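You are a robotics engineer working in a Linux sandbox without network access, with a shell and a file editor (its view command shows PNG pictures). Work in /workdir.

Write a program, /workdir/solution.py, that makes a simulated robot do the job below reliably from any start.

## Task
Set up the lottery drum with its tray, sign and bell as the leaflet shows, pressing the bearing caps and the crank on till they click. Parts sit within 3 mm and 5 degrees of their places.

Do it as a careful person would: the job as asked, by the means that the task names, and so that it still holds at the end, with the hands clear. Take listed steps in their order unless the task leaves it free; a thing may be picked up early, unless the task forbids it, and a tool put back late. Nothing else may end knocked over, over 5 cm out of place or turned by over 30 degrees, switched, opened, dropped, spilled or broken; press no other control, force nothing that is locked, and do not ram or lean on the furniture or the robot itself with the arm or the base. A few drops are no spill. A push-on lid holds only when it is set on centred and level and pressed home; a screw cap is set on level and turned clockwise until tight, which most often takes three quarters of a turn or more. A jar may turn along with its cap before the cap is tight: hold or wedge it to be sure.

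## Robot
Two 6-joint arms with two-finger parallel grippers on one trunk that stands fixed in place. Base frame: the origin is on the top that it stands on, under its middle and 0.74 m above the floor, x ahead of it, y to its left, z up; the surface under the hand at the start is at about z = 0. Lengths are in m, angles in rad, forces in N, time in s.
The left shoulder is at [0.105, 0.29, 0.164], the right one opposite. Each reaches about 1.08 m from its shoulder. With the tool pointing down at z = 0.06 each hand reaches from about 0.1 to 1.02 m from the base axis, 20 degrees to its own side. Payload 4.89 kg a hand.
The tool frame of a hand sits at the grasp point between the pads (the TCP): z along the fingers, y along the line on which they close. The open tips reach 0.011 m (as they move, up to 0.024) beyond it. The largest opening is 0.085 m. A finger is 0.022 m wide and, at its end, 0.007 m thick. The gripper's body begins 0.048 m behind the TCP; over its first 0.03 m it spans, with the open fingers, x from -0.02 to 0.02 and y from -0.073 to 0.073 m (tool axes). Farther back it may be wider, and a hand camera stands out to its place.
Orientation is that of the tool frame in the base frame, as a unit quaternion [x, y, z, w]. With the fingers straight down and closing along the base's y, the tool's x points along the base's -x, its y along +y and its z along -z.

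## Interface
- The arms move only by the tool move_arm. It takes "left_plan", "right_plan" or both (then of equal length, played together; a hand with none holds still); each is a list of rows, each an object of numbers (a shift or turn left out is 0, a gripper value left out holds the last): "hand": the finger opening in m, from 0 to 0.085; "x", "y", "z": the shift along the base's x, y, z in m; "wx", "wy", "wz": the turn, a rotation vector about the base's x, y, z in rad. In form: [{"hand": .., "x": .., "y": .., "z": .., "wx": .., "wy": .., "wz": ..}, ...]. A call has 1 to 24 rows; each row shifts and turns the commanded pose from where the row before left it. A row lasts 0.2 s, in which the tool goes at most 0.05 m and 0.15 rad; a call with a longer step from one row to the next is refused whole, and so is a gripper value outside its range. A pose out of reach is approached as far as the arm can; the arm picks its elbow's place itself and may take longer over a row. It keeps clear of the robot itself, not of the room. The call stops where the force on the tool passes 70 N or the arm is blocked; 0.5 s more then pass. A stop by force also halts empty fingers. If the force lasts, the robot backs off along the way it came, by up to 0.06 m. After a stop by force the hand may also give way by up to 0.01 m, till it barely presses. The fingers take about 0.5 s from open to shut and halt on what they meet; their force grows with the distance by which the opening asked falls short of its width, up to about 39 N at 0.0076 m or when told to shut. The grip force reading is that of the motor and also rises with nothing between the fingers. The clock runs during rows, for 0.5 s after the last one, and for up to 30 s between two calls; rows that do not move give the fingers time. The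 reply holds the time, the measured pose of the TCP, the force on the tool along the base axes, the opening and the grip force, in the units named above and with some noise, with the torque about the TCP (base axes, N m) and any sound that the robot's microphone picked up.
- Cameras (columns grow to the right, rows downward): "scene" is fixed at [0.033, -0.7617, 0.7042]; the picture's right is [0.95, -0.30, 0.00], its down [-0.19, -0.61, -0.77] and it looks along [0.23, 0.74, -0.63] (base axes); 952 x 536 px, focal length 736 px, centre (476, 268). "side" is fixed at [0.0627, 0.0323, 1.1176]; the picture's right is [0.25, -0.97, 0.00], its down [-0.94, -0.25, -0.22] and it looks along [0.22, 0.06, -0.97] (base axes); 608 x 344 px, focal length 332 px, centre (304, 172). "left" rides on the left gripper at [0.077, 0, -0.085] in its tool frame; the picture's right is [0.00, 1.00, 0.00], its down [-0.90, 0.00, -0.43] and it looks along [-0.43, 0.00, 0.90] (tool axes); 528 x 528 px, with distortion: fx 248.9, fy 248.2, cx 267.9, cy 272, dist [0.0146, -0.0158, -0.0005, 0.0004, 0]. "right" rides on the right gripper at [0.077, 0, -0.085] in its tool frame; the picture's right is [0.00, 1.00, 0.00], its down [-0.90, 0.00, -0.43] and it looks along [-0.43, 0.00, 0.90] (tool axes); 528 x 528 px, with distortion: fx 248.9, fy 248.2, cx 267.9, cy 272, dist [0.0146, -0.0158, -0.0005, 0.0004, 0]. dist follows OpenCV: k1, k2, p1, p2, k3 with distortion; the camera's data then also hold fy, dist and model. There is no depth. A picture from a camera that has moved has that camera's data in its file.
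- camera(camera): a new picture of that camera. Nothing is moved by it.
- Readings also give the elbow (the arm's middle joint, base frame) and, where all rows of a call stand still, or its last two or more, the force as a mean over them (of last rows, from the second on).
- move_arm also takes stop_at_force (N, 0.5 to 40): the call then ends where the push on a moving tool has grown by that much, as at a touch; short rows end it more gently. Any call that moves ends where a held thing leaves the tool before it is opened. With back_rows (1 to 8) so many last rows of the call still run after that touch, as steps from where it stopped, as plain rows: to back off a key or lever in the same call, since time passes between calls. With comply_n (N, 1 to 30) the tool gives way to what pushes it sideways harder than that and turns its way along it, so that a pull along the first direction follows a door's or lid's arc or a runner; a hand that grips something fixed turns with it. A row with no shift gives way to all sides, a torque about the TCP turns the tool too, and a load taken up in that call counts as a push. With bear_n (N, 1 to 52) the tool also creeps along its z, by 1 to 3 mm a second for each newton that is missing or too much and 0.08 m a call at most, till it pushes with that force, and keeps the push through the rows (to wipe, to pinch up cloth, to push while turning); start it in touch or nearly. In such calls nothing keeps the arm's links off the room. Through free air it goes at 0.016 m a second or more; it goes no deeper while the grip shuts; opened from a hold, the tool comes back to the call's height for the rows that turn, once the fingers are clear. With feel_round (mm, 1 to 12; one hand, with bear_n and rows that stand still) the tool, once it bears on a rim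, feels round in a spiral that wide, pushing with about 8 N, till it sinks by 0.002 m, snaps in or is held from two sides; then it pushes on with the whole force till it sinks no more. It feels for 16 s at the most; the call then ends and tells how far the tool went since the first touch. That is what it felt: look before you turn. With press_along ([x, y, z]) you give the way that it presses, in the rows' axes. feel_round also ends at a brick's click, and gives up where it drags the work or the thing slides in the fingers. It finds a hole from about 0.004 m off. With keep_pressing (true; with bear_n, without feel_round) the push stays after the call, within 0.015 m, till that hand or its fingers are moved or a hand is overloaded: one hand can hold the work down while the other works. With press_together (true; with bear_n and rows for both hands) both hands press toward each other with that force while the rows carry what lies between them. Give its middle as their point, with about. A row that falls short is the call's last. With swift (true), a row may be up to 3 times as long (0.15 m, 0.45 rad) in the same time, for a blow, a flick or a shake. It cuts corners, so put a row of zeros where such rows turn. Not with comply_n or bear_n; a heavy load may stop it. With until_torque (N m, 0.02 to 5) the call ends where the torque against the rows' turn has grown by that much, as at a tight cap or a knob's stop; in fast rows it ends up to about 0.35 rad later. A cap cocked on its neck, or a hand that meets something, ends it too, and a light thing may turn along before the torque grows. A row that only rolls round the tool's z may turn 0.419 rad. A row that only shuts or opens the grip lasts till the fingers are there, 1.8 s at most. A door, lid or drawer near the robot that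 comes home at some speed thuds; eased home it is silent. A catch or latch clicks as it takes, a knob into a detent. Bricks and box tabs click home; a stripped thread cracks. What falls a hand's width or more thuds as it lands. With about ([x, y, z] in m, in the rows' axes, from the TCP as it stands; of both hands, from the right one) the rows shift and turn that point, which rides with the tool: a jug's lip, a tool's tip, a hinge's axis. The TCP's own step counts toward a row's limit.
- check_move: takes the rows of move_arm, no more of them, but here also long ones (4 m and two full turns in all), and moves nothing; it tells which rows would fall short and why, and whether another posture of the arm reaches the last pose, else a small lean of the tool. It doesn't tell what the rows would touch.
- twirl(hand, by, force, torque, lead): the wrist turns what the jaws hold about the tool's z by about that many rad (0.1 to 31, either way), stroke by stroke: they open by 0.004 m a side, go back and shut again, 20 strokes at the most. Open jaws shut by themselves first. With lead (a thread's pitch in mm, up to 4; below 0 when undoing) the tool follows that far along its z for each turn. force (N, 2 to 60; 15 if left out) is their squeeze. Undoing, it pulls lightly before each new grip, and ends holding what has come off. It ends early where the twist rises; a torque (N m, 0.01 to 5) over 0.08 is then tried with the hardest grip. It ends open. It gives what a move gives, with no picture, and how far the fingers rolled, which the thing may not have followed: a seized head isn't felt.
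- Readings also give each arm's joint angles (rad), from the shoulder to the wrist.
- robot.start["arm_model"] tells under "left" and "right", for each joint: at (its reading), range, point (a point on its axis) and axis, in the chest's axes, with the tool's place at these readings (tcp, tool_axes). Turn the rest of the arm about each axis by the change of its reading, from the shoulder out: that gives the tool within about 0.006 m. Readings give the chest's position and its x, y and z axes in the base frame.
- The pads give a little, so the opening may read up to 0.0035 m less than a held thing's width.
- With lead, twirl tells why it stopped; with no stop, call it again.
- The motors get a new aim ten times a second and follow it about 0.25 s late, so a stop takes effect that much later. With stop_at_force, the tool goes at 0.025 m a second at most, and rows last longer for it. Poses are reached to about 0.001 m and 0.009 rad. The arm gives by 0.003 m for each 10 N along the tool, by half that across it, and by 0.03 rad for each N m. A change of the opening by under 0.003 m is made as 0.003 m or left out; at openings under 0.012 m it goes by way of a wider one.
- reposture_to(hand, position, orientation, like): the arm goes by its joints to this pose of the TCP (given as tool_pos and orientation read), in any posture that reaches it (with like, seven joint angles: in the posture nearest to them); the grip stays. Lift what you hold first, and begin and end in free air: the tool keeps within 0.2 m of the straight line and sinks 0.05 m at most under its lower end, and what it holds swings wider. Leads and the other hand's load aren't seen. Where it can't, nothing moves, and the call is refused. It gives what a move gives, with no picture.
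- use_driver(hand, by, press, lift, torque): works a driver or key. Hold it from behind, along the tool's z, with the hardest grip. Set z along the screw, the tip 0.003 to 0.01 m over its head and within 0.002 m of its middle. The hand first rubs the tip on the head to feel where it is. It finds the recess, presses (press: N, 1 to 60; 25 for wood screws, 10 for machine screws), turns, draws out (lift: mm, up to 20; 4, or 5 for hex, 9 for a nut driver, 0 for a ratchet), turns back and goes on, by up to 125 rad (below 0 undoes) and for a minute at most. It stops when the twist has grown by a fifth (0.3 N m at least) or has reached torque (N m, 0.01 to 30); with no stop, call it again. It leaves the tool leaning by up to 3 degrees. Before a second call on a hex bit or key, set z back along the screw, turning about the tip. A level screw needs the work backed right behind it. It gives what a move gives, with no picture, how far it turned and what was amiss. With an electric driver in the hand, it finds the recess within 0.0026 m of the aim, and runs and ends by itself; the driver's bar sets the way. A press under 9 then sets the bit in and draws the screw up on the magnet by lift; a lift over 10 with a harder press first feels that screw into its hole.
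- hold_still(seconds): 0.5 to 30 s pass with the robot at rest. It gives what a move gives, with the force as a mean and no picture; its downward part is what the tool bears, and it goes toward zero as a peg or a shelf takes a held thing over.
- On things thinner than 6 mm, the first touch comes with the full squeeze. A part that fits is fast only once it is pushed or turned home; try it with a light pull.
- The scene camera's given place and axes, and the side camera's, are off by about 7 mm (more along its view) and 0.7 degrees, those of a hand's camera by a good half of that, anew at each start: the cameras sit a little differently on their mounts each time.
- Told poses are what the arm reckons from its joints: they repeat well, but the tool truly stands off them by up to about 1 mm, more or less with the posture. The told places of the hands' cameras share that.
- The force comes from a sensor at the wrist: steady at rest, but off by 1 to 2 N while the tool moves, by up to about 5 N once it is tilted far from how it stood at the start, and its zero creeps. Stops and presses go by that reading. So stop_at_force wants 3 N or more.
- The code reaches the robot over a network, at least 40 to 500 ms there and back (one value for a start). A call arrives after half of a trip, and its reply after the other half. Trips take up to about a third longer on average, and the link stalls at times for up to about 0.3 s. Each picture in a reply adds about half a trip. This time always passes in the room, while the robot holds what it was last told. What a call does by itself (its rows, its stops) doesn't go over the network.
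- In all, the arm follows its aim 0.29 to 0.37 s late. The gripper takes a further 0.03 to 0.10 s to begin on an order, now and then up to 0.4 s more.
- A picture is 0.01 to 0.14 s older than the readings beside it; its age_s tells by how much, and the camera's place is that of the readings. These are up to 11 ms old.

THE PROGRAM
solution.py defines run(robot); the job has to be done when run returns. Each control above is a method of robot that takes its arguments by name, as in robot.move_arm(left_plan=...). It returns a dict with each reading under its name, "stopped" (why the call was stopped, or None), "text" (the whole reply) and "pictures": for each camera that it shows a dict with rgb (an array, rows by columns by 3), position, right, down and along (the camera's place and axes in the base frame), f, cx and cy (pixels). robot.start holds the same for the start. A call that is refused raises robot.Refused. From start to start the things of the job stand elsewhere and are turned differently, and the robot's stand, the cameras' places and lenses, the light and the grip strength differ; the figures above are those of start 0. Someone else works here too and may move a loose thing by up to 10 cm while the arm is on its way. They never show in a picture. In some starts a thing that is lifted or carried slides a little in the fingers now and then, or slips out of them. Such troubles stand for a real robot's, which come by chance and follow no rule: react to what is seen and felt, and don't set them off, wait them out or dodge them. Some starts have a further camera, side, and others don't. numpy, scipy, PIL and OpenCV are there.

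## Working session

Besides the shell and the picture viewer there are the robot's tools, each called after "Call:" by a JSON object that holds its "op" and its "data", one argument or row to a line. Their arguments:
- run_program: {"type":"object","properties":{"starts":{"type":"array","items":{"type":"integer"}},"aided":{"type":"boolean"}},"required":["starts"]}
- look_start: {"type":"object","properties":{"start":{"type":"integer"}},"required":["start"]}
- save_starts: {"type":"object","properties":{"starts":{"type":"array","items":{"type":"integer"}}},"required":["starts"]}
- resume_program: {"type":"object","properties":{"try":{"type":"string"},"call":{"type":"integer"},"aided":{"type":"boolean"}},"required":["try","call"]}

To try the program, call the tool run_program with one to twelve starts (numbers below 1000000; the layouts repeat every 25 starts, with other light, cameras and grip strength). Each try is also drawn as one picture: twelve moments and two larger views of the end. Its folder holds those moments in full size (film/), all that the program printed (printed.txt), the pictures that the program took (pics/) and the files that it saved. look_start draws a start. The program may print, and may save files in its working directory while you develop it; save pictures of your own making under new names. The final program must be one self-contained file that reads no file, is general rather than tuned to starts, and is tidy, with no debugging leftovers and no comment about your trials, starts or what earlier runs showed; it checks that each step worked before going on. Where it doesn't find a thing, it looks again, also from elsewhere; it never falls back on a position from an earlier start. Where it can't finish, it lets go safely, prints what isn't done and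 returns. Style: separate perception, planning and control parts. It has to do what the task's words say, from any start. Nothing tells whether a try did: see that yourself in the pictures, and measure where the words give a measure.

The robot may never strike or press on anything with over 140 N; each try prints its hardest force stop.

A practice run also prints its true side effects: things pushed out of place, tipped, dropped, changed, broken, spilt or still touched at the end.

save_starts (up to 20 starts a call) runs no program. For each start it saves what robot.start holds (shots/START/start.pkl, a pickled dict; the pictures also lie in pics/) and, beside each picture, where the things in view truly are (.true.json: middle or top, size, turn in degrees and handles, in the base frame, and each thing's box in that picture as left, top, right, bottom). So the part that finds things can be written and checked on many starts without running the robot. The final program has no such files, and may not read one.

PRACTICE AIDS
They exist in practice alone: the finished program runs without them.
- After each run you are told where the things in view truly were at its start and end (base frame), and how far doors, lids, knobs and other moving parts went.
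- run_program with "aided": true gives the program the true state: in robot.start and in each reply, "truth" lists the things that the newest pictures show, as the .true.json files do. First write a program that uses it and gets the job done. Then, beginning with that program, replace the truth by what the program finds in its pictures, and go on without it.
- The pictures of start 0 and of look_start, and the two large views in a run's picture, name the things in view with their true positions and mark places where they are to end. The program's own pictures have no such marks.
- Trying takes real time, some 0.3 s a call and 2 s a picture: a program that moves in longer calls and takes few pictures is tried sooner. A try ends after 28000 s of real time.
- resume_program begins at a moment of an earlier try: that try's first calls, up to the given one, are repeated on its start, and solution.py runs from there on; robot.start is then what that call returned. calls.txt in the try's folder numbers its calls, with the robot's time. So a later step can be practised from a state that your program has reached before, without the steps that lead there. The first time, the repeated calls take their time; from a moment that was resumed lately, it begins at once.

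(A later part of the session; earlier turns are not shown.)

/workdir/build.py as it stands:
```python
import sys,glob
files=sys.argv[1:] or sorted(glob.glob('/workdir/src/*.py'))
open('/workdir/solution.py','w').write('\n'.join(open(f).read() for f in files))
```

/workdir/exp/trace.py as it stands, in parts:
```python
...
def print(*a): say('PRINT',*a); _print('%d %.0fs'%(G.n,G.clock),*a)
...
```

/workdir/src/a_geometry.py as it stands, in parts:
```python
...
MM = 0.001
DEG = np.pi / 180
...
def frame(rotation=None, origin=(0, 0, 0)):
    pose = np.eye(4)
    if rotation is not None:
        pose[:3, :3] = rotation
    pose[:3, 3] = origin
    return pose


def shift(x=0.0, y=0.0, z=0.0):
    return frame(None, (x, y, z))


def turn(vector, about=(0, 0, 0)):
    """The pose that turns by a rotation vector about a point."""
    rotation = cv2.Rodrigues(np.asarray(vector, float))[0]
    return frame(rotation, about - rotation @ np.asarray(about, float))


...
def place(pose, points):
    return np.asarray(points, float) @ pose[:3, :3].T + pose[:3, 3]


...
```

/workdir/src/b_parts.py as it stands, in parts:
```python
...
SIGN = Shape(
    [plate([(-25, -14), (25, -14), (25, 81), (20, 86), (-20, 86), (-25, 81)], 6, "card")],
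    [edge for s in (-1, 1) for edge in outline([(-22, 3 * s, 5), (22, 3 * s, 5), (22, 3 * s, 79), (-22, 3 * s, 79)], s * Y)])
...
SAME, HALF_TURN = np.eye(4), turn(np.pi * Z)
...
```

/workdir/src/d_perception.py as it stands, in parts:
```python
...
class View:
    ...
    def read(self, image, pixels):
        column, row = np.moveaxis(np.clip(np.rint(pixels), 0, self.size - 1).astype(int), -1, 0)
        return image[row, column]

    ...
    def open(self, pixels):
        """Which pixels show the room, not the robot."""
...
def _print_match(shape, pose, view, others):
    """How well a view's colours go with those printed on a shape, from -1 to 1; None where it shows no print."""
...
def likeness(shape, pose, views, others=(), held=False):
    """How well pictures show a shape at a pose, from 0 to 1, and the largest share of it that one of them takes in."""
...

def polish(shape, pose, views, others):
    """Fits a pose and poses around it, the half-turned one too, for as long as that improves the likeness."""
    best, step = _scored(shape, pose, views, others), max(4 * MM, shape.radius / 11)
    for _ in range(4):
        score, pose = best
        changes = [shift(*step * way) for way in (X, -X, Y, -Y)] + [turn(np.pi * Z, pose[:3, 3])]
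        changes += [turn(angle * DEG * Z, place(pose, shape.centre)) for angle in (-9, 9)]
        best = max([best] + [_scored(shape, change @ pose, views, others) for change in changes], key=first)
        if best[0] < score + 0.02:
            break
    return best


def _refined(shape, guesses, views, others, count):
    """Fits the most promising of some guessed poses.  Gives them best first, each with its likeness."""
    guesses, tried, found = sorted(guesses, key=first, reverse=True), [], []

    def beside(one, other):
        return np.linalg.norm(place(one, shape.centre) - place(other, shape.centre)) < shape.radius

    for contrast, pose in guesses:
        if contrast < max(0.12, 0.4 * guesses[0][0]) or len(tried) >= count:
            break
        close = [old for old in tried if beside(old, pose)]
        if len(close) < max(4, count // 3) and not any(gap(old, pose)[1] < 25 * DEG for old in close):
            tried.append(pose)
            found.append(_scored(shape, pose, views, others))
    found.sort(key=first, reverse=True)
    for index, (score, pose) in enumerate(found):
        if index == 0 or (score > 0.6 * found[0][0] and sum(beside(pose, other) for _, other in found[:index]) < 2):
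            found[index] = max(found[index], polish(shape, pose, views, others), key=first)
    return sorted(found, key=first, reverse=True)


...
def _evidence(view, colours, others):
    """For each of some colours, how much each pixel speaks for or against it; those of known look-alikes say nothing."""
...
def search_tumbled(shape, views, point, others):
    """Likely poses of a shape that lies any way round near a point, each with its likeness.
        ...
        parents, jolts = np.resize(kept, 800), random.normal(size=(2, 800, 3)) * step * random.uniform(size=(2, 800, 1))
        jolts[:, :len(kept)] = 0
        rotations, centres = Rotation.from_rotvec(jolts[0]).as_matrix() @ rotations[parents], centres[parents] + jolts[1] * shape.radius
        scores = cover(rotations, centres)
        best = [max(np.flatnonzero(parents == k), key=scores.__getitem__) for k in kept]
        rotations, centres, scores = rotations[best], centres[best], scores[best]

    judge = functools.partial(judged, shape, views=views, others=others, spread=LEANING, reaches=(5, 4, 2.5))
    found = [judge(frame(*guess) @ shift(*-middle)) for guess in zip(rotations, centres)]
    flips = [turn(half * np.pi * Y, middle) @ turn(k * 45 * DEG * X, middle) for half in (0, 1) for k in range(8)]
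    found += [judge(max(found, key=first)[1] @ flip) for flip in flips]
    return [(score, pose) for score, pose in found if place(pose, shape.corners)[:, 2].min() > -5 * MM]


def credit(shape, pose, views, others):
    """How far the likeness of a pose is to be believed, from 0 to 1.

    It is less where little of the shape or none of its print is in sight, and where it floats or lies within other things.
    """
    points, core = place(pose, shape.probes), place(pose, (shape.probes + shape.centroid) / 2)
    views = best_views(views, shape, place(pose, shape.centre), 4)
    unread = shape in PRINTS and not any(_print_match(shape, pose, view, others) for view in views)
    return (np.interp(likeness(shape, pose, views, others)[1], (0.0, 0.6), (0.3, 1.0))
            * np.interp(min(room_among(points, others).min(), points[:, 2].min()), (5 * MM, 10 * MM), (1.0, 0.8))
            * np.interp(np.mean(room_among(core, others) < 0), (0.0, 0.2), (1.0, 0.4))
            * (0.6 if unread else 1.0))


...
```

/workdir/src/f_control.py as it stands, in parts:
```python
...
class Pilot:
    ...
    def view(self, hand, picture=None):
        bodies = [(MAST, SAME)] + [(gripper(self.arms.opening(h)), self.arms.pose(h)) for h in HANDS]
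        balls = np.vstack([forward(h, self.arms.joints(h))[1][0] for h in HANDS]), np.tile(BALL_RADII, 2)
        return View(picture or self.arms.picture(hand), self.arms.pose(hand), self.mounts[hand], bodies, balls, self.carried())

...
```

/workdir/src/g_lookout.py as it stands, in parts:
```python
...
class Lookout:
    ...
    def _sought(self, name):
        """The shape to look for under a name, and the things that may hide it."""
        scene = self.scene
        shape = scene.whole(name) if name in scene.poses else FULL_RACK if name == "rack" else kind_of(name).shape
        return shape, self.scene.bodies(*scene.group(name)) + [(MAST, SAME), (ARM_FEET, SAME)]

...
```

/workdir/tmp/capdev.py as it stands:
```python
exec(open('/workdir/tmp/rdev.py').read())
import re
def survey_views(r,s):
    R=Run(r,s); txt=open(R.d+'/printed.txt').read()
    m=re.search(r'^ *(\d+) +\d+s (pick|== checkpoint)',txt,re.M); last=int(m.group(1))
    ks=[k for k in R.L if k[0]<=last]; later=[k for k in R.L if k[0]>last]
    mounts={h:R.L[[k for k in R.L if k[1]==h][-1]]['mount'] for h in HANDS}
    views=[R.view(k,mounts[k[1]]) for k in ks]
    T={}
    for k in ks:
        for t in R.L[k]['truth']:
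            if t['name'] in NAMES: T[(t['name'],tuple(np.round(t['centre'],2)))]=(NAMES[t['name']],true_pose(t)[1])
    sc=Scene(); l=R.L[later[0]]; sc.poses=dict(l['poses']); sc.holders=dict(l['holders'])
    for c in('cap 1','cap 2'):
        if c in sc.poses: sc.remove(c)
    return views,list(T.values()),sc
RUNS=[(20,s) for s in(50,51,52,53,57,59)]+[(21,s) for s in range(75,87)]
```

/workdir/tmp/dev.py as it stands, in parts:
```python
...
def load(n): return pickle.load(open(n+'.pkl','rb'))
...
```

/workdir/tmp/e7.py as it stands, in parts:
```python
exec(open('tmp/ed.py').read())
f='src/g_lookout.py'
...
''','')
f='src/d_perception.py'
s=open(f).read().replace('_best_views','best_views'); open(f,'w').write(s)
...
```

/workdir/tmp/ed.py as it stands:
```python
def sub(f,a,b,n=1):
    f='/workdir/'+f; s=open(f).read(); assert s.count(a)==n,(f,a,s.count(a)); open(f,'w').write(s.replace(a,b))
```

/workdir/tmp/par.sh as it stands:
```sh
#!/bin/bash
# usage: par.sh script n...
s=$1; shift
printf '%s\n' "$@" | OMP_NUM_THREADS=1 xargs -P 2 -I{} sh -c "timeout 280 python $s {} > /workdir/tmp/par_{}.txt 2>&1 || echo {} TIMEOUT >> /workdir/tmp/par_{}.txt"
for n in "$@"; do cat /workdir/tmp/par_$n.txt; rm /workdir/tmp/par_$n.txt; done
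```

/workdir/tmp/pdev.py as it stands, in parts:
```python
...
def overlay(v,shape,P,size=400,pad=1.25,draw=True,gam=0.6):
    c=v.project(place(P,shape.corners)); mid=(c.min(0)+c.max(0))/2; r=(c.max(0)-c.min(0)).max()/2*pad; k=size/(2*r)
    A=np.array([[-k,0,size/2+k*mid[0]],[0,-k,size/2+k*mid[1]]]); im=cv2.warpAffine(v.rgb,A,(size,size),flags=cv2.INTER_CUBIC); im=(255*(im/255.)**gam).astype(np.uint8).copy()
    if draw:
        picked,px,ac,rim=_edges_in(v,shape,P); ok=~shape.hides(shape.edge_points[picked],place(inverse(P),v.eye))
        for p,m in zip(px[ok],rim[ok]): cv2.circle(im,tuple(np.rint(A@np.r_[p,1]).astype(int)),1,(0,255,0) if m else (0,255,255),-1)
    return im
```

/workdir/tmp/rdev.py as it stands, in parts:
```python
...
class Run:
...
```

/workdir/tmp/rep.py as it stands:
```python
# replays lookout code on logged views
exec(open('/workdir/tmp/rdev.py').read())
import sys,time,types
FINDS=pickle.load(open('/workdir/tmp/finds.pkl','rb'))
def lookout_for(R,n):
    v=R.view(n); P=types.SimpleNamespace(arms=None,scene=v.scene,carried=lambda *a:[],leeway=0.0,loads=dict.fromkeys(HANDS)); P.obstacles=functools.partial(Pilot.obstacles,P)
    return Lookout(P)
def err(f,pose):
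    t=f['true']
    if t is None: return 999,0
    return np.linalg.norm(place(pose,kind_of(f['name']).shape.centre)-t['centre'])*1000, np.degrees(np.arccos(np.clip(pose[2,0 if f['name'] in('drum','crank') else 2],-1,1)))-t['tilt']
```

```bash
cd /workdir; cat > tmp/t103.py <<'EOF'
exec(open('/workdir/tmp/rep.py').read())
ims=[]
for i in (112,84):
    f=FINDS[i]; R=Run(f['r'],f['st']); c=f['closer'][0]; views=[R.view(n) for n in c['ns'][:3]]; L=lookout_for(R,c['ns'][0]); shape,others=L._sought('sign')
    P=max(pickle.load(open('/workdir/tmp/cand/%d.pkl'%i,'rb'))[0][1],key=first)[1]; row=[]
    print('true',likeness(SIGN,P,views,others),credit(SIGN,P,views,others),[_print_match(SIGN,P,v,others) for v in views])
    print([('%.2f'%s,'%.0f %.0f'%err(f,p)) for s,p in search_tumbled(shape,views,c['point'],others)][:18])
    for v in views:
        row.append(overlay(v,SIGN,P,200,2.0,False)); v.rgb=np.dstack([(255*(_evidence(v,{'card'},others)['card']+0.35)).astype(np.uint8)]*3); row.append(overlay(v,SIGN,P,200,2.0,False,1))
    ims.append(np.hstack(row))
cv2.imwrite('tmp/o.png',np.vstack(ims)[...,::-1])
EOF
python tmp/t103.py
```

```text
true (np.float64(0.812069014902466), np.float64(1.0)) 1.0 [None, np.float64(0.771872760710784), None]
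[('0.07', '20 -32'), ('0.07', '19 -22'), ('0.05', '35 -20'), ('0.07', '11 -46'), ('0.08', '23 -34'), ('0.09', '15 -18'), ('0.06', '6 -4'), ('0.07', '11 -50'), ('0.07', '11 -9'), ('0.06', '19 -27'), ('0.17', '4 -35'), ('0.08', '9 -13'), ('0.06', '10 -6'), ('0.15', '38 -28'), ('0.05', '11 -25'), ('0.08', '13 -29'), ('0.17', '4 -35'), ('0.09', '3 -12')]
true (np.float64(0.7722637270562149), np.float64(1.0)) 1.0 [None, np.float64(0.7735298236915286), None]
[('0.37', '3 -4'), ('0.21', '5 -26'), ('0.32', '3 1'), ('0.23', '4 -19'), ('0.22', '7 16'), ('0.24', '4 -24'), ('0.15', '5 -31'), ('0.09', '10 12'), ('0.06', '8 -20'), ('0.05', '4 -43'), ('0.06', '4 -24'), ('0.17', '10 -52'), ('0.09', '4 -13'), ('0.38', '4 -3'), ('0.10', '6 -12'), ('0.08', '4 -20'), ('0.07', '7 -28'), ('0.22', '3 -28')]
```

View /workdir/tmp/o.png

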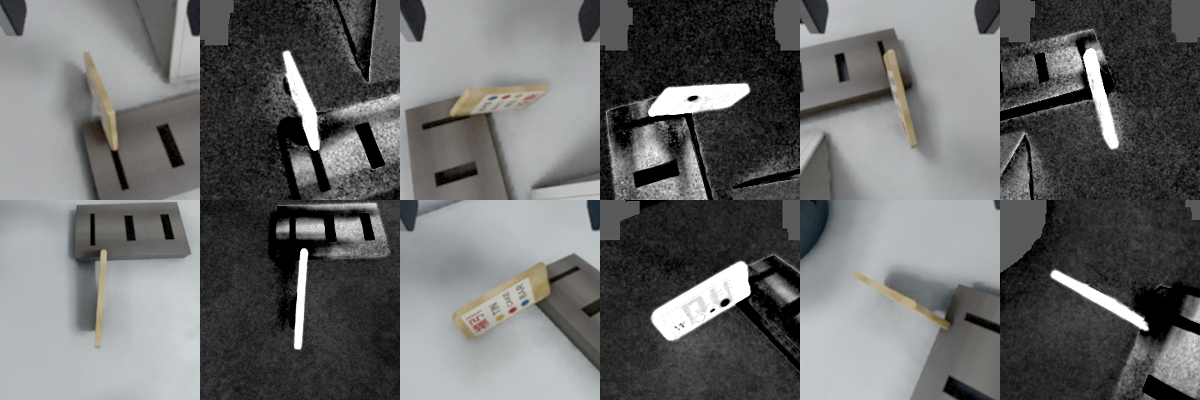

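```bash
cd /workdir; cat > tmp/t104.py <<'EOF'
exec(open('/workdir/tmp/rep.py').read())
i,k=map(int,sys.argv[1].split('_')); f=FINDS[i]; R=Run(f['r'],f['st']); c=f['closer'][k]; views=[R.view(n) for n in c['ns'][:3]]; L=lookout_for(R,c['ns'][0]); shape,others=L._sought(f['name']); out=[]; t=time.process_time()
for d in ((0,0,0),(.004,0,0),(0,-.004,0)):
    s,p=max(search_tumbled(shape,views,c['point']+d,others),key=first,default=(0,SAME)); out.append('%.2f(%.0f %.0f)'%(s,*err(f,p)))
print(sys.argv[1],f['name'],*out,'%.1fs'%((time.process_time()-t)/3))
EOF
echo "112_0 84_0 72_0 71_0 57_0 58_0 59_0 62_0 117_0 139_0 99_1 101_1 102_1 142_3 76_0 114_0" > tmp/tumb.txt; tmp/par.sh tmp/t104.py $(cat tmp/tumb.txt)
```

```text
112_0 sign 0.20(4 -13) 0.11(7 -4) 0.10(5 -16) 5.7s
84_0 sign 0.38(4 -3) 0.76(1 1) 0.37(3 1) 5.6s
72_0 sign 0.79(1 -2) 0.79(1 -2) 0.79(1 -2) 5.6s
71_0 sign 0.84(1 2) 0.84(1 2) 0.84(1 2) 5.6s
57_0 post 1 0.87(5 -2) 0.61(3 -3) 0.89(1 -0) 4.6s
58_0 post 1 0.59(4 0) 0.79(1 0) 0.58(6 2) 4.6s
59_0 post 1 0.84(1 -0) 0.55(6 -7) 0.84(1 -0) 4.6s
62_0 post 2 0.74(1 -0) 0.74(1 -0) 0.74(1 -0) 4.6s
117_0 post 1 0.66(2 -0) 0.66(2 -0) 0.66(2 -0) 4.6s
139_0 post 1 0.85(1 -1) 0.85(1 -1) 0.85(1 -1) 4.5s
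99_1 drum 0.74(1 -1) 0.74(1 -1) 0.74(1 -1) 6.6s
101_1 drum 0.45(4 -4) 0.28(25 137) 0.38(17 3) 6.0s
102_1 drum 0.46(6 1) 0.31(28 133) 0.81(1 0) 5.8s
142_3 drum 0.27(186 74) 0.25(32 9) 0.27(27 133) 6.2s
76_0 bell 0.71(1 -1) 0.71(1 -1) 0.72(1 -1) 4.4s
114_0 bell 0.72(0 0) 0.73(0 0) 0.73(0 0) 4.7s
```

```bash
cd /workdir; cat > tmp/e8.py <<'EOF'
exec(open('tmp/ed.py').read())
f='src/d_perception.py'
s=open(f).read(); a=s.index('def polish('); b=s.index('def _refined(')
s=s[:a]+'''def _climb(judge, best, around):
    """Fits the poses around the best one for as long as that improves the likeness."""
    for _ in range(4):
        score, pose = best
        best = max([best] + [judge(other) for other in around(pose)], key=first)
        if best[0] < score + 0.02:
            break
    return best


def polish(shape, pose, views, others):
    """Fits a rough pose, also from poses that are shifted and turned on the table."""
    def around(pose):
        changes = [shift(*max(4 * MM, shape.radius / 11) * way) for way in (X, -X, Y, -Y)] + [turn(np.pi * Z, pose[:3, 3])]
        return (changes + [turn(angle * DEG * Z, place(pose, shape.centre)) for angle in (-9, 9)]) @ pose

    judge = functools.partial(_scored, shape, views=views, others=others)
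    return _climb(judge, judge(pose), around)


'''+s[b:]
a=s.index('    found = [judge(frame(*guess)'); b=s.index('def credit(')
s=s[:a]+'''    found = sorted((judge(frame(*guess) @ shift(*-middle)) for guess in zip(rotations, centres)), key=first)
    changes = [turn(half * np.pi * Y, middle) @ turn(k * 45 * DEG * X, middle) for half in (0, 1) for k in range(8)]
    for way in (X, -X, Y, -Y, Z, -Z):
        changes += [shift(*0.12 * shape.radius * way), turn(12 * DEG * way, middle)]
    found += [_climb(judge, entry, lambda pose: pose @ changes) for entry in found[-2:]]
    return [(score, pose) for score, pose in found if place(pose, shape.corners)[:, 2].min() > -5 * MM]


'''+s[b:]; open(f,'w').write(s)
EOF
python tmp/e8.py; tmp/par.sh tmp/t104.py $(cat tmp/tumb.txt)
```

```text
112_0 sign 0.81(1 0) 0.56(7 -6) 0.81(1 0) 21.6s
84_0 sign 0.78(1 1) 0.78(1 1) 0.78(1 1) 16.1s
72_0 sign 0.79(1 -2) 0.79(1 -2) 0.79(1 -2) 12.7s
71_0 sign 0.84(0 2) 0.84(0 1) 0.84(1 2) 10.9s
57_0 post 1 0.87(5 -2) 0.89(1 -0) 0.89(1 -0) 14.2s
58_0 post 1 0.90(1 -0) 0.90(1 -0) 0.90(1 -0) 16.9s
59_0 post 1 0.84(1 -0) 0.84(1 -0) 0.84(1 -0) 13.6s
62_0 post 2 0.74(0 -0) 0.74(1 -0) 0.74(0 -0) 7.4s
117_0 post 1 0.66(2 -0) 0.66(2 -0) 0.66(2 -0) 7.6s
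139_0 post 1 0.85(1 -1) 0.85(1 -1) 0.85(1 -1) 9.3s
99_1 drum 0.74(1 -1) 0.74(1 -1) 0.74(1 -1) 13.6s
101_1 drum 0.75(1 1) 0.75(1 1) 0.75(1 1) 25.0s
102_1 drum 0.81(1 0) 0.37(22 133) 0.81(1 0) 18.0s
142_3 drum 0.30(188 74) 0.23(144 90) 0.24(184 85) 16.3s
76_0 bell 0.72(1 -1) 0.71(1 -1) 0.72(1 -1) 5.9s
114_0 bell 0.73(0 0) 0.73(0 0) 0.73(0 0) 7.7s
```

```bash
cd /workdir; python build.py && python -m pyflakes solution.py 2>&1 | head; timeout 550 tmp/par.sh tmp/t52.py 0 1 2 3 4 5 6 7 8 9 10 11 100 101 102 103 2>&1 | cut -c1-260 | tail -40
```

```text
python3.13: No module named pyflakes
== 8
tray: the fingers did not shut on it.
tray: the fingers did not shut on it.
STOPPED gave up on the tray
8 FAILED sim 191 cpu 7 post 1:l/12/0-0°/0.5 post 2:l/12/0-0°/0.1 tray:r/50/0-0°/1.6 tray:r/50/0-0°/1.8
== 9
tray: the fingers did not shut on it.
tray: the fingers did not shut on it.
STOPPED gave up on the tray
9 FAILED sim 195 cpu 5 post 1:l/12/0-0°/0.5 post 2:l/12/0-0°/0.2 tray:r/50/0-0°/1.3 tray:l/50/0-0°/1.3
== 10
tray: the fingers did not shut on it.
tray: the fingers did not shut on it.
STOPPED gave up on the tray
10 FAILED sim 225 cpu 5 post 1:l/12/0-0°/0.5 post 2:l/12/0-0°/0.1 tray:r/50/0-0°/1.2 tray:r/50/0-0°/1.6
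== 11
tray: the fingers did not shut on it.
tray: the fingers did not shut on it.
STOPPED gave up on the tray
11 FAILED sim 170 cpu 4 post 1:l/12/0-0°/0.5 post 2:l/12/0-0°/0.1 tray:l/50/0-0°/1.1 tray:r/50/0-0°/1.2
== 100
tray: the fingers did not shut on it.
tray: the fingers did not shut on it.
STOPPED gave up on the tray
100 FAILED sim 184 cpu 5 post 1:r/12/0-0°/0.8 post 2:r/12/0-0°/0.5 tray:r/70/15-15°/2.5 tray:r/70/15-15°/3.0
== 101
tray: the fingers did not shut on it.
tray: the fingers did not shut on it.
STOPPED gave up on the tray
101 FAILED sim 166 cpu 3 post 1:l/12/0-0°/0.4 post 2:l/12/0-0°/0.1 tray:l/50/15-15°/2.0 tray:l/50/15-15°/2.5
== 102
tray: the fingers did not shut on it.
tray: the fingers did not shut on it.
STOPPED gave up on the tray
102 FAILED sim 183 cpu 4 post 1:l/12/0-0°/0.4 post 2:l/12/0-0°/0.1 tray:r/50/0-0°/1.2 tray:l/50/0-0°/1.3
== 103
tray: the fingers did not shut on it.
tray: the fingers did not shut on it.
STOPPED gave up on the tray
103 FAILED sim 178 cpu 6 post 1:l/12/0-0°/0.4 post 2:l/12/0-0°/0.1 tray:r/50/15-15°/2.4 tray:r/50/15-15°/2.9
```

```bash
cd /workdir; cat tmp/t70.py; ls tmp/*.py | wc -l; grep -l "survey" tmp/*.py
```

```text
exec(open('/workdir/tmp/dry.py').read())
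import io
np.set_printoptions(precision=2,suppress=True,linewidth=200)
ATTEMPTS=2
FALLEN=pickle.load(open('/workdir/tmp/fallen.pkl','rb'))
def setup(n,name):
    job=upto(n,name); sc=job.scene; _,_,rel,tilt=next(f for f in FALLEN if f[:2]==(n,name))
    sc.add(name,sc.poses['base']@rel); job.clicked={'cap 1','cap 2'}-{name}
    job.arms.nudge({hand: (0.45 - job.arms.aim[hand][2, 3]) * Z for hand in HANDS}, 8)
    return job,tilt
if sys.argv[0].endswith('t70.py'):
  for a in sys.argv[1:]:
    n,_,only=a.partition(':'); n=int(n)
    for name in [f[1] for f in FALLEN if f[0]==n and f[1].replace(' ','').startswith(only)]:
        job,tilt=setup(n,name); sc=job.scene; sh=kind_of(name).shape; c=place(sc.poses[name],sh.centre)
        if room_among(place(sc.poses[name],sh.probes),sc.bodies(name,'rack')).min()<-6*MM: print(n,name,'collides'); continue
        t=time.time(); o=io.StringIO()
        with contextlib.redirect_stdout(o), contextlib.suppress(Trouble): job.persist(name,functools.partial(job.do_step,name))
        print(n,'%-6s'%name,'tilt %3.0f'%tilt,c,'OK  ' if job.done(name) else 'FAIL','%.0fs'%(time.time()-t),*[l.partition(':')[2] or l for l in LOGS],o.getvalue().replace('\n',' ')[:90],flush=True)
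114
tmp/capdev.py
tmp/t61.py
tmp/t62.py
tmp/t63.py
```

```bash
cd /workdir; cat tmp/dry.py; cat tmp/t63.py
```

```text
# planning-only dry run: perception replaced by truth
import sys,traceback
exec(open('/workdir/tmp/rdev.py').read()); exec(open('/workdir/tmp/mock.py').read())
ATTEMPTS=2
class Dry(Mock):
    def __init__(s,n):
        super().__init__(n); s.job=None; s.grip=None
    def check_move(s,**k): return {}
    def move_arm(s,left_plan=None,right_plan=None,**kw):
        r=super().move_arm(left_plan,right_plan,**kw); r['stopped']=None; r['heard']='snap' if 'bear_n' in kw else None
        for h in HANDS:
            if s.grip and s.grip[0]==h and r[h+'_width']==0: r[h+'_width']=s.grip[1]
        return r
@functools.lru_cache(None)
def known(): return [make(n).true for n in range(12)]
def synth(seed):
    R=np.random.default_rng(seed); job=make(seed%12); L=job.true['leaflet']; K=known()
    balls=np.vstack([forward(h,job.arms.joints(h))[1][0] for h in HANDS]); rad=np.tile(BALL_RADII,2)
    while True:
        P={'leaflet':L}; B=[(LEAFLET,L),(MAST,SAME),(ARM_FEET,SAME)]
        for k in 'base drum rack crank bell tray'.split()+['cap 1','cap 2']:
            sh=FULL_RACK if k=='rack' else kind_of(k).shape
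            for _ in range(30):
                src=K[R.integers(12)]; p=L@inverse(src['leaflet'])@src[k if k[:3]!='cap' else 'cap %d'%R.integers(1,3)]
                a=R.uniform(-180,180) if k[:3] in('cap','tra') else R.uniform(-12,12)+(90*R.integers(4) if k=='base' and R.uniform()<0.4 else 0)
                p=shift(*R.uniform(-0.025,0.025,2))@turn(a*DEG*Z,place(p,sh.centre))@p; pts=place(p,sh.probes)
                if room_among(pts,B).min()>0.013 and min(room_among(place(q,o.probes),[(sh,p)]).min() for o,q in B)>0.013 and (np.linalg.norm(pts[:,None]-balls,axis=2)-rad).min()>0.01: break
            else: break
            P[k]=p; B.append((sh,p))
        else: break
    job.true=P; return job
def make(n,things=None):
    if n>=100: return synth(n)
    D=pickle.load(open(f'/workdir/runs/006_start{n+25}/data.pkl','rb')); T=[(NAMES[t['name']],)+true_pose(t) for t in D['truth']]
    m=Dry(n); job=Job(m); m.job=job; P={}
    for k,sh,p in T: P.setdefault(k,[]).append(p)
    P={k:v[0] for k,v in P.items() if k not in('cap','post','sign')}|{'cap 1':P['cap'][0],'cap 2':P['cap'][1],'_sign':P['sign'][0]}
    if (inverse(P['rack'])@P['_sign'])[1,3]<0: P['rack']=P['rack']@HALF_TURN
    job.true=P; job.n=n; return job
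class V:
    def __init__(s,T): s.tool=T; s.eye=place(T,CAMERA[:3,3])
Pilot.view=lambda s,hand,picture=None: V(s.arms.pose(hand))
search_leaflet=lambda views:(1,JOB.true['leaflet'])
walls_around=lambda leaflet,views:pickle.load(open("/workdir/tmp/walls.pkl","rb"))[JOB.n]
WALL=0.55
fit=lambda shape,pose,*a,**k:pose
slid_in_hand=lambda shape,g,views:g
between_pads=lambda *a:1
def _find(s,name,views=None,sure=0):
    if name in s.scene.poses:
        pt=place(s.scene.poses[name],kind_of(name).shape.centre); s.look_at(pt*(1,1,0)+0.02*Z,0.28,s.scene.group(name)); return s._enter(name,JOB.true.get('lost '+name,s.scene.poses[name]))
    s._enter(name,JOB.true[name])
Lookout.find=_find; Lookout.review=lambda s,v:None; Lookout.measure=lambda s,n,v:None; Lookout.shows=lambda s,n,v:1
def _roll(s,span): s.views_of('drum',2); return s.scene.roll_of('drum')
Lookout.drum_roll=_roll
def _pk(s,hand,rel,out): s._line_up(hand,rel,0); return 0
Fitter._peck=_pk
def _po(s,hand,rel,stand): s._line_up(hand,rel,0); return True
Fitter._push_on=_po
_feel=Arms.feel
def feel(s,hand,target,force,step=0.004):
    _feel(s,hand,target,force,step); f=sys._getframe(1).f_code.co_name
    if f=='set_down' and step<0.002: _feel(s,hand,shift(z=0.012)@target,force); return True
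    if f=='drag' and step<0.002: _feel(s,hand,shift(z=0.005)@target,force); return True
    if f=='press_cap': _feel(s,hand,shift(z=0.006)@target,force); return True
    return False
Arms.feel=feel
_pick=Fitter.pick
def pick(s,name,carry):
    s.arms.robot.grip=(carry.hand,carry.grasp.width); LOGS.append('%s:%s/%.0f/%.0f-%.0f°/%.1f'%(name,carry.hand[0],carry.grasp.width*1e3,slant(s.scene.poses[name]@carry.grasp.tool)/DEG,slant(carry.target@carry.grasp.tool)/DEG,carry.cost)); _pick(s,name,carry)
Fitter.pick=pick
_dr=Fitter.drag
def dr(s,name,d):
    _dr(s,name,d); LOGS.append('drag%s'%(d.way[:2]*100).round().astype(int)); sc=s.scene; k=kind_of(name); P=sc.poses[name]
    pts=place(P,k.shape.probes)
    if name!='drum' and room_among(pts,sc.bodies(name)).min()>0.004:
        o=[(P[2,:3]@(r@t)[2,:3],r@t) for r in k.rests for t in k.twins]; r=max(o,key=first)[1]; c=place(P,k.shape.centre)
        a=max(np.arange(72)*5*DEG,key=lambda a:np.trace((turn(a*Z)@r)[:3,:3].T@P[:3,:3])); sc.poses[name]=shift(c[0],c[1],float(sc.floor(c[None])[0]))@turn(a*Z)@r
Fitter.drag=dr
_lg=Fitter._let_go
def lg(s,*a): s.arms.robot.grip=None; _lg(s,*a)
Fitter._let_go=lg
_td=Fitter.turn_drum
def td(s,*a): _td(s,*a); LOGS.append('roll %.0f'%(s.scene.roll_of('drum')/DEG))
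Fitter.turn_drum=td
def dry(n,hook=None):
    global JOB,LOGS
    JOB=make(n); LOGS=[]; t=time.time()
    if hook: hook(JOB)
    try: JOB.assemble()
    except Trouble as e: print('STOPPED',e)
    JOB.withdraw()
    print(n,'OK' if all(map(JOB.done,STEPS)) else 'FAILED','sim %.0f cpu %.0f'%(JOB.arms.reading['clock'],time.time()-t),*LOGS,flush=True)
if __name__=='__main__' and len(sys.argv)>1 and sys.argv[0].endswith('dry.py'):
    for n in map(int,sys.argv[1:]): dry(n)
def why(space,joints,opening,load=None):
    import copy
    names={id(k.shape):n for n,k in KINDS.items()}|{id(MAST):'mast',id(NEXT_PLACE):'next'}
    def part(**k):
        s=copy.copy(space); s.bodies=[]; s.planes=np.array([(0,0,1,9.)]); s.pans=(-9,9); s.shunned=[]; s.other_balls=space.other_balls[:1]; s.other_radii=space.other_radii[:1]
        vars(s).update(k); return s.clearance(joints,opening,load).min()
    own=part(); out={'self':own}
    for i,p in enumerate(space.planes): out['plane%d'%i]=part(planes=p[None])
    for i,b in enumerate(space.bodies): out[names.get(id(b[0]),'gripper')+str(i)]=part(bodies=[b])
    out['pans']=part(pans=space.pans); out['otherarm']=part(other_balls=space.other_balls,other_radii=space.other_radii)
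    return {k:round(v*1000) for k,v in out.items() if v<0.03 and (k=='self' or v<own)}
def upto(n,name,job=None):
    """Scene with the steps before name done."""
    global JOB,LOGS
    JOB=job or make(n); LOGS=[]; sc=JOB.scene; sc.add('leaflet',JOB.true['leaflet']); sc.walls=walls_around(None,None); JOB.pilot.least_pans.clear()
    for k in 'base rack drum bell tray crank'.split()+['cap 1','cap 2']: JOB.lookout._enter(k,JOB.true[k])
    for k in STEPS:
        if k==name: break
        sc.add(k,sc.seat(k),'drum' if k=='crank' else 'base')
    return JOB
def explain(job,name,pose,top=6):
    kind=kind_of(name); sp=job.pilot.spaces(name)
    for h in HANDS:
        R=[]
        for g in grasps_of(kind.shape,[*kind.grips,*kind.spares]):
            T=pose@g.tool; e=_effort(sp[h],T,STEEPEST)
            if np.isfinite(e):
                o=release_opening(g); R.append((grasp_room(sp[h],kind.shape,pose,g,o),g,T,o))
        R.sort(key=first,reverse=True); print(' ',h,len(R),'reachable,',sum(r[0]>WORK_MARGIN for r in R),'free; pans',np.round(sp[h].pans,2))
        for room,g,T,o in R[:top]:
            ps=[shift(z=u)@T for u in(0,.015,.04,.07,.1)]; q=reach_all(h,ps); q2=reach_all(h,[backed_off(T,b) for b in(0,.02,.04,.06)])
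            print('     room %.0f w%.0f slant %.0f z'%(room*1e3,g.width*1e3,slant(T)/DEG),T[:3,2].round(1),'x',T[:3,0].round(1),None if q is None else why(sp[h],q,g.width),None if q2 is None else why(sp[h],q2,o),'other %.0f'%(1e3*plan_park(h,parks(sp[OTHER[h]]),work_of(h,T),o)[1]))
import sys
exec(open('/workdir/tmp/capdev.py').read())
np.set_printoptions(precision=2,suppress=True,linewidth=200)
for i in map(int,sys.argv[1:]):
    r,s=RUNS[i]
    views,T,sc=survey_views(r,s); views=views[:13]; caps=[p for n,p in T if n=='cap']; O=sc.bodies()+[(MAST,SAME),(ARM_FEET,SAME)]
    area=KIT_AREA._replace(middle=sc.poses['leaflet']@KIT_AREA.middle); t=time.time()
    tag=lambda p:'*' if any(np.linalg.norm(p[:2]-c[:2,3])<0.02 for c in caps) else ''
    g=grid_of(area,0.006); seeds=_colourful(CAP,0.011,views,g,0.006,O,14)
    f=search(CAP,KINDS['cap'].rests[:1],np.arange(0,180,15)*DEG,views,area,O); out=[]
    for a,p in f:
        if all(np.linalg.norm(p[:2,3]-q[:2,3])>0.025 for _,q in out): out.append((a,p))
    print(s,'true',*['%.2f'%_scored(CAP,c,views,O)[0] for c in caps],'seeds',[k for k,p in enumerate(seeds) if tag(p)],'found',*['%.2f%s'%(a,tag(p[:3,3]) or place(inverse(sc.poses['leaflet']),p[:3,3])[:2]) for a,p in out[:5]],'%.1fs'%(time.time()-t))
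```

```bash
cd /workdir && ls && wc -l src/*.py && cat tmp/dry.py
```

```text
build.py
exp
pics
runs
shots
solution.py
src
src_bak1
src_bak10
src_bak2
src_bak3
src_bak4
src_bak5
src_bak6
src_bak7
src_bak8
src_bak9
start0
tmp
   231 src/a_geometry.py
   169 src/b_parts.py
   105 src/c_robot.py
   626 src/d_perception.py
   506 src/e_planning.py
   304 src/f_control.py
   263 src/g_lookout.py
   250 src/h_fitter.py
   200 src/i_job.py
  2654 total
# planning-only dry run: perception replaced by truth
import sys,traceback
exec(open('/workdir/tmp/rdev.py').read()); exec(open('/workdir/tmp/mock.py').read())
ATTEMPTS=2
class Dry(Mock):
    def __init__(s,n):
        super().__init__(n); s.job=None; s.grip=None
    def check_move(s,**k): return {}
    def move_arm(s,left_plan=None,right_plan=None,**kw):
        r=super().move_arm(left_plan,right_plan,**kw); r['stopped']=None; r['heard']='snap' if 'bear_n' in kw else None
        for h in HANDS:
            if s.grip and s.grip[0]==h and r[h+'_width']==0: r[h+'_width']=s.grip[1]
        return r
@functools.lru_cache(None)
def known(): return [make(n).true for n in range(12)]
def synth(seed):
    R=np.random.default_rng(seed); job=make(seed%12); L=job.true['leaflet']; K=known()
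    balls=np.vstack([forward(h,job.arms.joints(h))[1][0] for h in HANDS]); rad=np.tile(BALL_RADII,2)
    while True:
        P={'leaflet':L}; B=[(LEAFLET,L),(MAST,SAME),(ARM_FEET,SAME)]
        for k in 'base drum rack crank bell tray'.split()+['cap 1','cap 2']:
            sh=FULL_RACK if k=='rack' else kind_of(k).shape
            for _ in range(30):
                src=K[R.integers(12)]; p=L@inverse(src['leaflet'])@src[k if k[:3]!='cap' else 'cap %d'%R.integers(1,3)]
                a=R.uniform(-180,180) if k[:3] in('cap','tra') else R.uniform(-12,12)+(90*R.integers(4) if k=='base' and R.uniform()<0.4 else 0)
                p=shift(*R.uniform(-0.025,0.025,2))@turn(a*DEG*Z,place(p,sh.centre))@p; pts=place(p,sh.probes)
                if room_among(pts,B).min()>0.013 and min(room_among(place(q,o.probes),[(sh,p)]).min() for o,q in B)>0.013 and (np.linalg.norm(pts[:,None]-balls,axis=2)-rad).min()>0.01: break
            else: break
            P[k]=p; B.append((sh,p))
        else: break
    job.true=P; return job
def make(n,things=None):
    if n>=100: return synth(n)
    D=pickle.load(open(f'/workdir/runs/006_start{n+25}/data.pkl','rb')); T=[(NAMES[t['name']],)+true_pose(t) for t in D['truth']]
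    m=Dry(n); job=Job(m); m.job=job; P={}
    for k,sh,p in T: P.setdefault(k,[]).append(p)
    P={k:v[0] for k,v in P.items() if k not in('cap','post','sign')}|{'cap 1':P['cap'][0],'cap 2':P['cap'][1],'_sign':P['sign'][0]}
    if (inverse(P['rack'])@P['_sign'])[1,3]<0: P['rack']=P['rack']@HALF_TURN
    job.true=P; job.n=n; return job
class V:
    def __init__(s,T): s.tool=T; s.eye=place(T,CAMERA[:3,3])
Pilot.view=lambda s,hand,picture=None: V(s.arms.pose(hand))
search_leaflet=lambda views:(1,JOB.true['leaflet'])
walls_around=lambda leaflet,views:pickle.load(open("/workdir/tmp/walls.pkl","rb"))[JOB.n]
WALL=0.55
fit=lambda shape,pose,*a,**k:pose
slid_in_hand=lambda shape,g,views:g
between_pads=lambda *a:1
def _find(s,name,views=None,sure=0):
    if name in s.scene.poses:
        pt=place(s.scene.poses[name],kind_of(name).shape.centre); s.look_at(pt*(1,1,0)+0.02*Z,0.28,s.scene.group(name)); return s._enter(name,JOB.true.get('lost '+name,s.scene.poses[name]))
    s._enter(name,JOB.true[name])
Lookout.find=_find; Lookout.review=lambda s,v:None; Lookout.measure=lambda s,n,v:None; Lookout.shows=lambda s,n,v:1
def _roll(s,span): s.views_of('drum',2); return s.scene.roll_of('drum')
Lookout.drum_roll=_roll
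def _pk(s,hand,rel,out): s._line_up(hand,rel,0); return 0
Fitter._peck=_pk
def _po(s,hand,rel,stand): s._line_up(hand,rel,0); return True
Fitter._push_on=_po
_feel=Arms.feel
def feel(s,hand,target,force,step=0.004):
    _feel(s,hand,target,force,step); f=sys._getframe(1).f_code.co_name
    if f=='set_down' and step<0.002: _feel(s,hand,shift(z=0.012)@target,force); return True
    if f=='drag' and step<0.002: _feel(s,hand,shift(z=0.005)@target,force); return True
    if f=='press_cap': _feel(s,hand,shift(z=0.006)@target,force); return True
    return False
Arms.feel=feel
_pick=Fitter.pick
def pick(s,name,carry):
    s.arms.robot.grip=(carry.hand,carry.grasp.width); LOGS.append('%s:%s/%.0f/%.0f-%.0f°/%.1f'%(name,carry.hand[0],carry.grasp.width*1e3,slant(s.scene.poses[name]@carry.grasp.tool)/DEG,slant(carry.target@carry.grasp.tool)/DEG,carry.cost)); _pick(s,name,carry)
Fitter.pick=pick
_dr=Fitter.drag
def dr(s,name,d):
    _dr(s,name,d); LOGS.append('drag%s'%(d.way[:2]*100).round().astype(int)); sc=s.scene; k=kind_of(name); P=sc.poses[name]
    pts=place(P,k.shape.probes)
    if name!='drum' and room_among(pts,sc.bodies(name)).min()>0.004:
        o=[(P[2,:3]@(r@t)[2,:3],r@t) for r in k.rests for t in k.twins]; r=max(o,key=first)[1]; c=place(P,k.shape.centre)
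        a=max(np.arange(72)*5*DEG,key=lambda a:np.trace((turn(a*Z)@r)[:3,:3].T@P[:3,:3])); sc.poses[name]=shift(c[0],c[1],float(sc.floor(c[None])[0]))@turn(a*Z)@r
Fitter.drag=dr
_lg=Fitter._let_go
def lg(s,*a): s.arms.robot.grip=None; _lg(s,*a)
Fitter._let_go=lg
_td=Fitter.turn_drum
def td(s,*a): _td(s,*a); LOGS.append('roll %.0f'%(s.scene.roll_of('drum')/DEG))
Fitter.turn_drum=td
def dry(n,hook=None):
    global JOB,LOGS
    JOB=make(n); LOGS=[]; t=time.time()
    if hook: hook(JOB)
    try: JOB.assemble()
    except Trouble as e: print('STOPPED',e)
    JOB.withdraw()
    print(n,'OK' if all(map(JOB.done,STEPS)) else 'FAILED','sim %.0f cpu %.0f'%(JOB.arms.reading['clock'],time.time()-t),*LOGS,flush=True)
if __name__=='__main__' and len(sys.argv)>1 and sys.argv[0].endswith('dry.py'):
    for n in map(int,sys.argv[1:]): dry(n)
def why(space,joints,opening,load=None):
    import copy
    names={id(k.shape):n for n,k in KINDS.items()}|{id(MAST):'mast',id(NEXT_PLACE):'next'}
    def part(**k):
        s=copy.copy(space); s.bodies=[]; s.planes=np.array([(0,0,1,9.)]); s.pans=(-9,9); s.shunned=[]; s.other_balls=space.other_balls[:1]; s.other_radii=space.other_radii[:1]
        vars(s).update(k); return s.clearance(joints,opening,load).min()
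    own=part(); out={'self':own}
    for i,p in enumerate(space.planes): out['plane%d'%i]=part(planes=p[None])
    for i,b in enumerate(space.bodies): out[names.get(id(b[0]),'gripper')+str(i)]=part(bodies=[b])
    out['pans']=part(pans=space.pans); out['otherarm']=part(other_balls=space.other_balls,other_radii=space.other_radii)
    return {k:round(v*1000) for k,v in out.items() if v<0.03 and (k=='self' or v<own)}
def upto(n,name,job=None):
    """Scene with the steps before name done."""
    global JOB,LOGS
    JOB=job or make(n); LOGS=[]; sc=JOB.scene; sc.add('leaflet',JOB.true['leaflet']); sc.walls=walls_around(None,None); JOB.pilot.least_pans.clear()
    for k in 'base rack drum bell tray crank'.split()+['cap 1','cap 2']: JOB.lookout._enter(k,JOB.true[k])
    for k in STEPS:
        if k==name: break
        sc.add(k,sc.seat(k),'drum' if k=='crank' else 'base')
    return JOB
def explain(job,name,pose,top=6):
    kind=kind_of(name); sp=job.pilot.spaces(name)
    for h in HANDS:
        R=[]
        for g in grasps_of(kind.shape,[*kind.grips,*kind.spares]):
            T=pose@g.tool; e=_effort(sp[h],T,STEEPEST)
            if np.isfinite(e):
                o=release_opening(g); R.append((grasp_room(sp[h],kind.shape,pose,g,o),g,T,o))
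        R.sort(key=first,reverse=True); print(' ',h,len(R),'reachable,',sum(r[0]>WORK_MARGIN for r in R),'free; pans',np.round(sp[h].pans,2))
        for room,g,T,o in R[:top]:
            ps=[shift(z=u)@T for u in(0,.015,.04,.07,.1)]; q=reach_all(h,ps); q2=reach_all(h,[backed_off(T,b) for b in(0,.02,.04,.06)])
            print('     room %.0f w%.0f slant %.0f z'%(room*1e3,g.width*1e3,slant(T)/DEG),T[:3,2].round(1),'x',T[:3,0].round(1),None if q is None else why(sp[h],q,g.width),None if q2 is None else why(sp[h],q2,o),'other %.0f'%(1e3*plan_park(h,parks(sp[OTHER[h]]),work_of(h,T),o)[1]))
```

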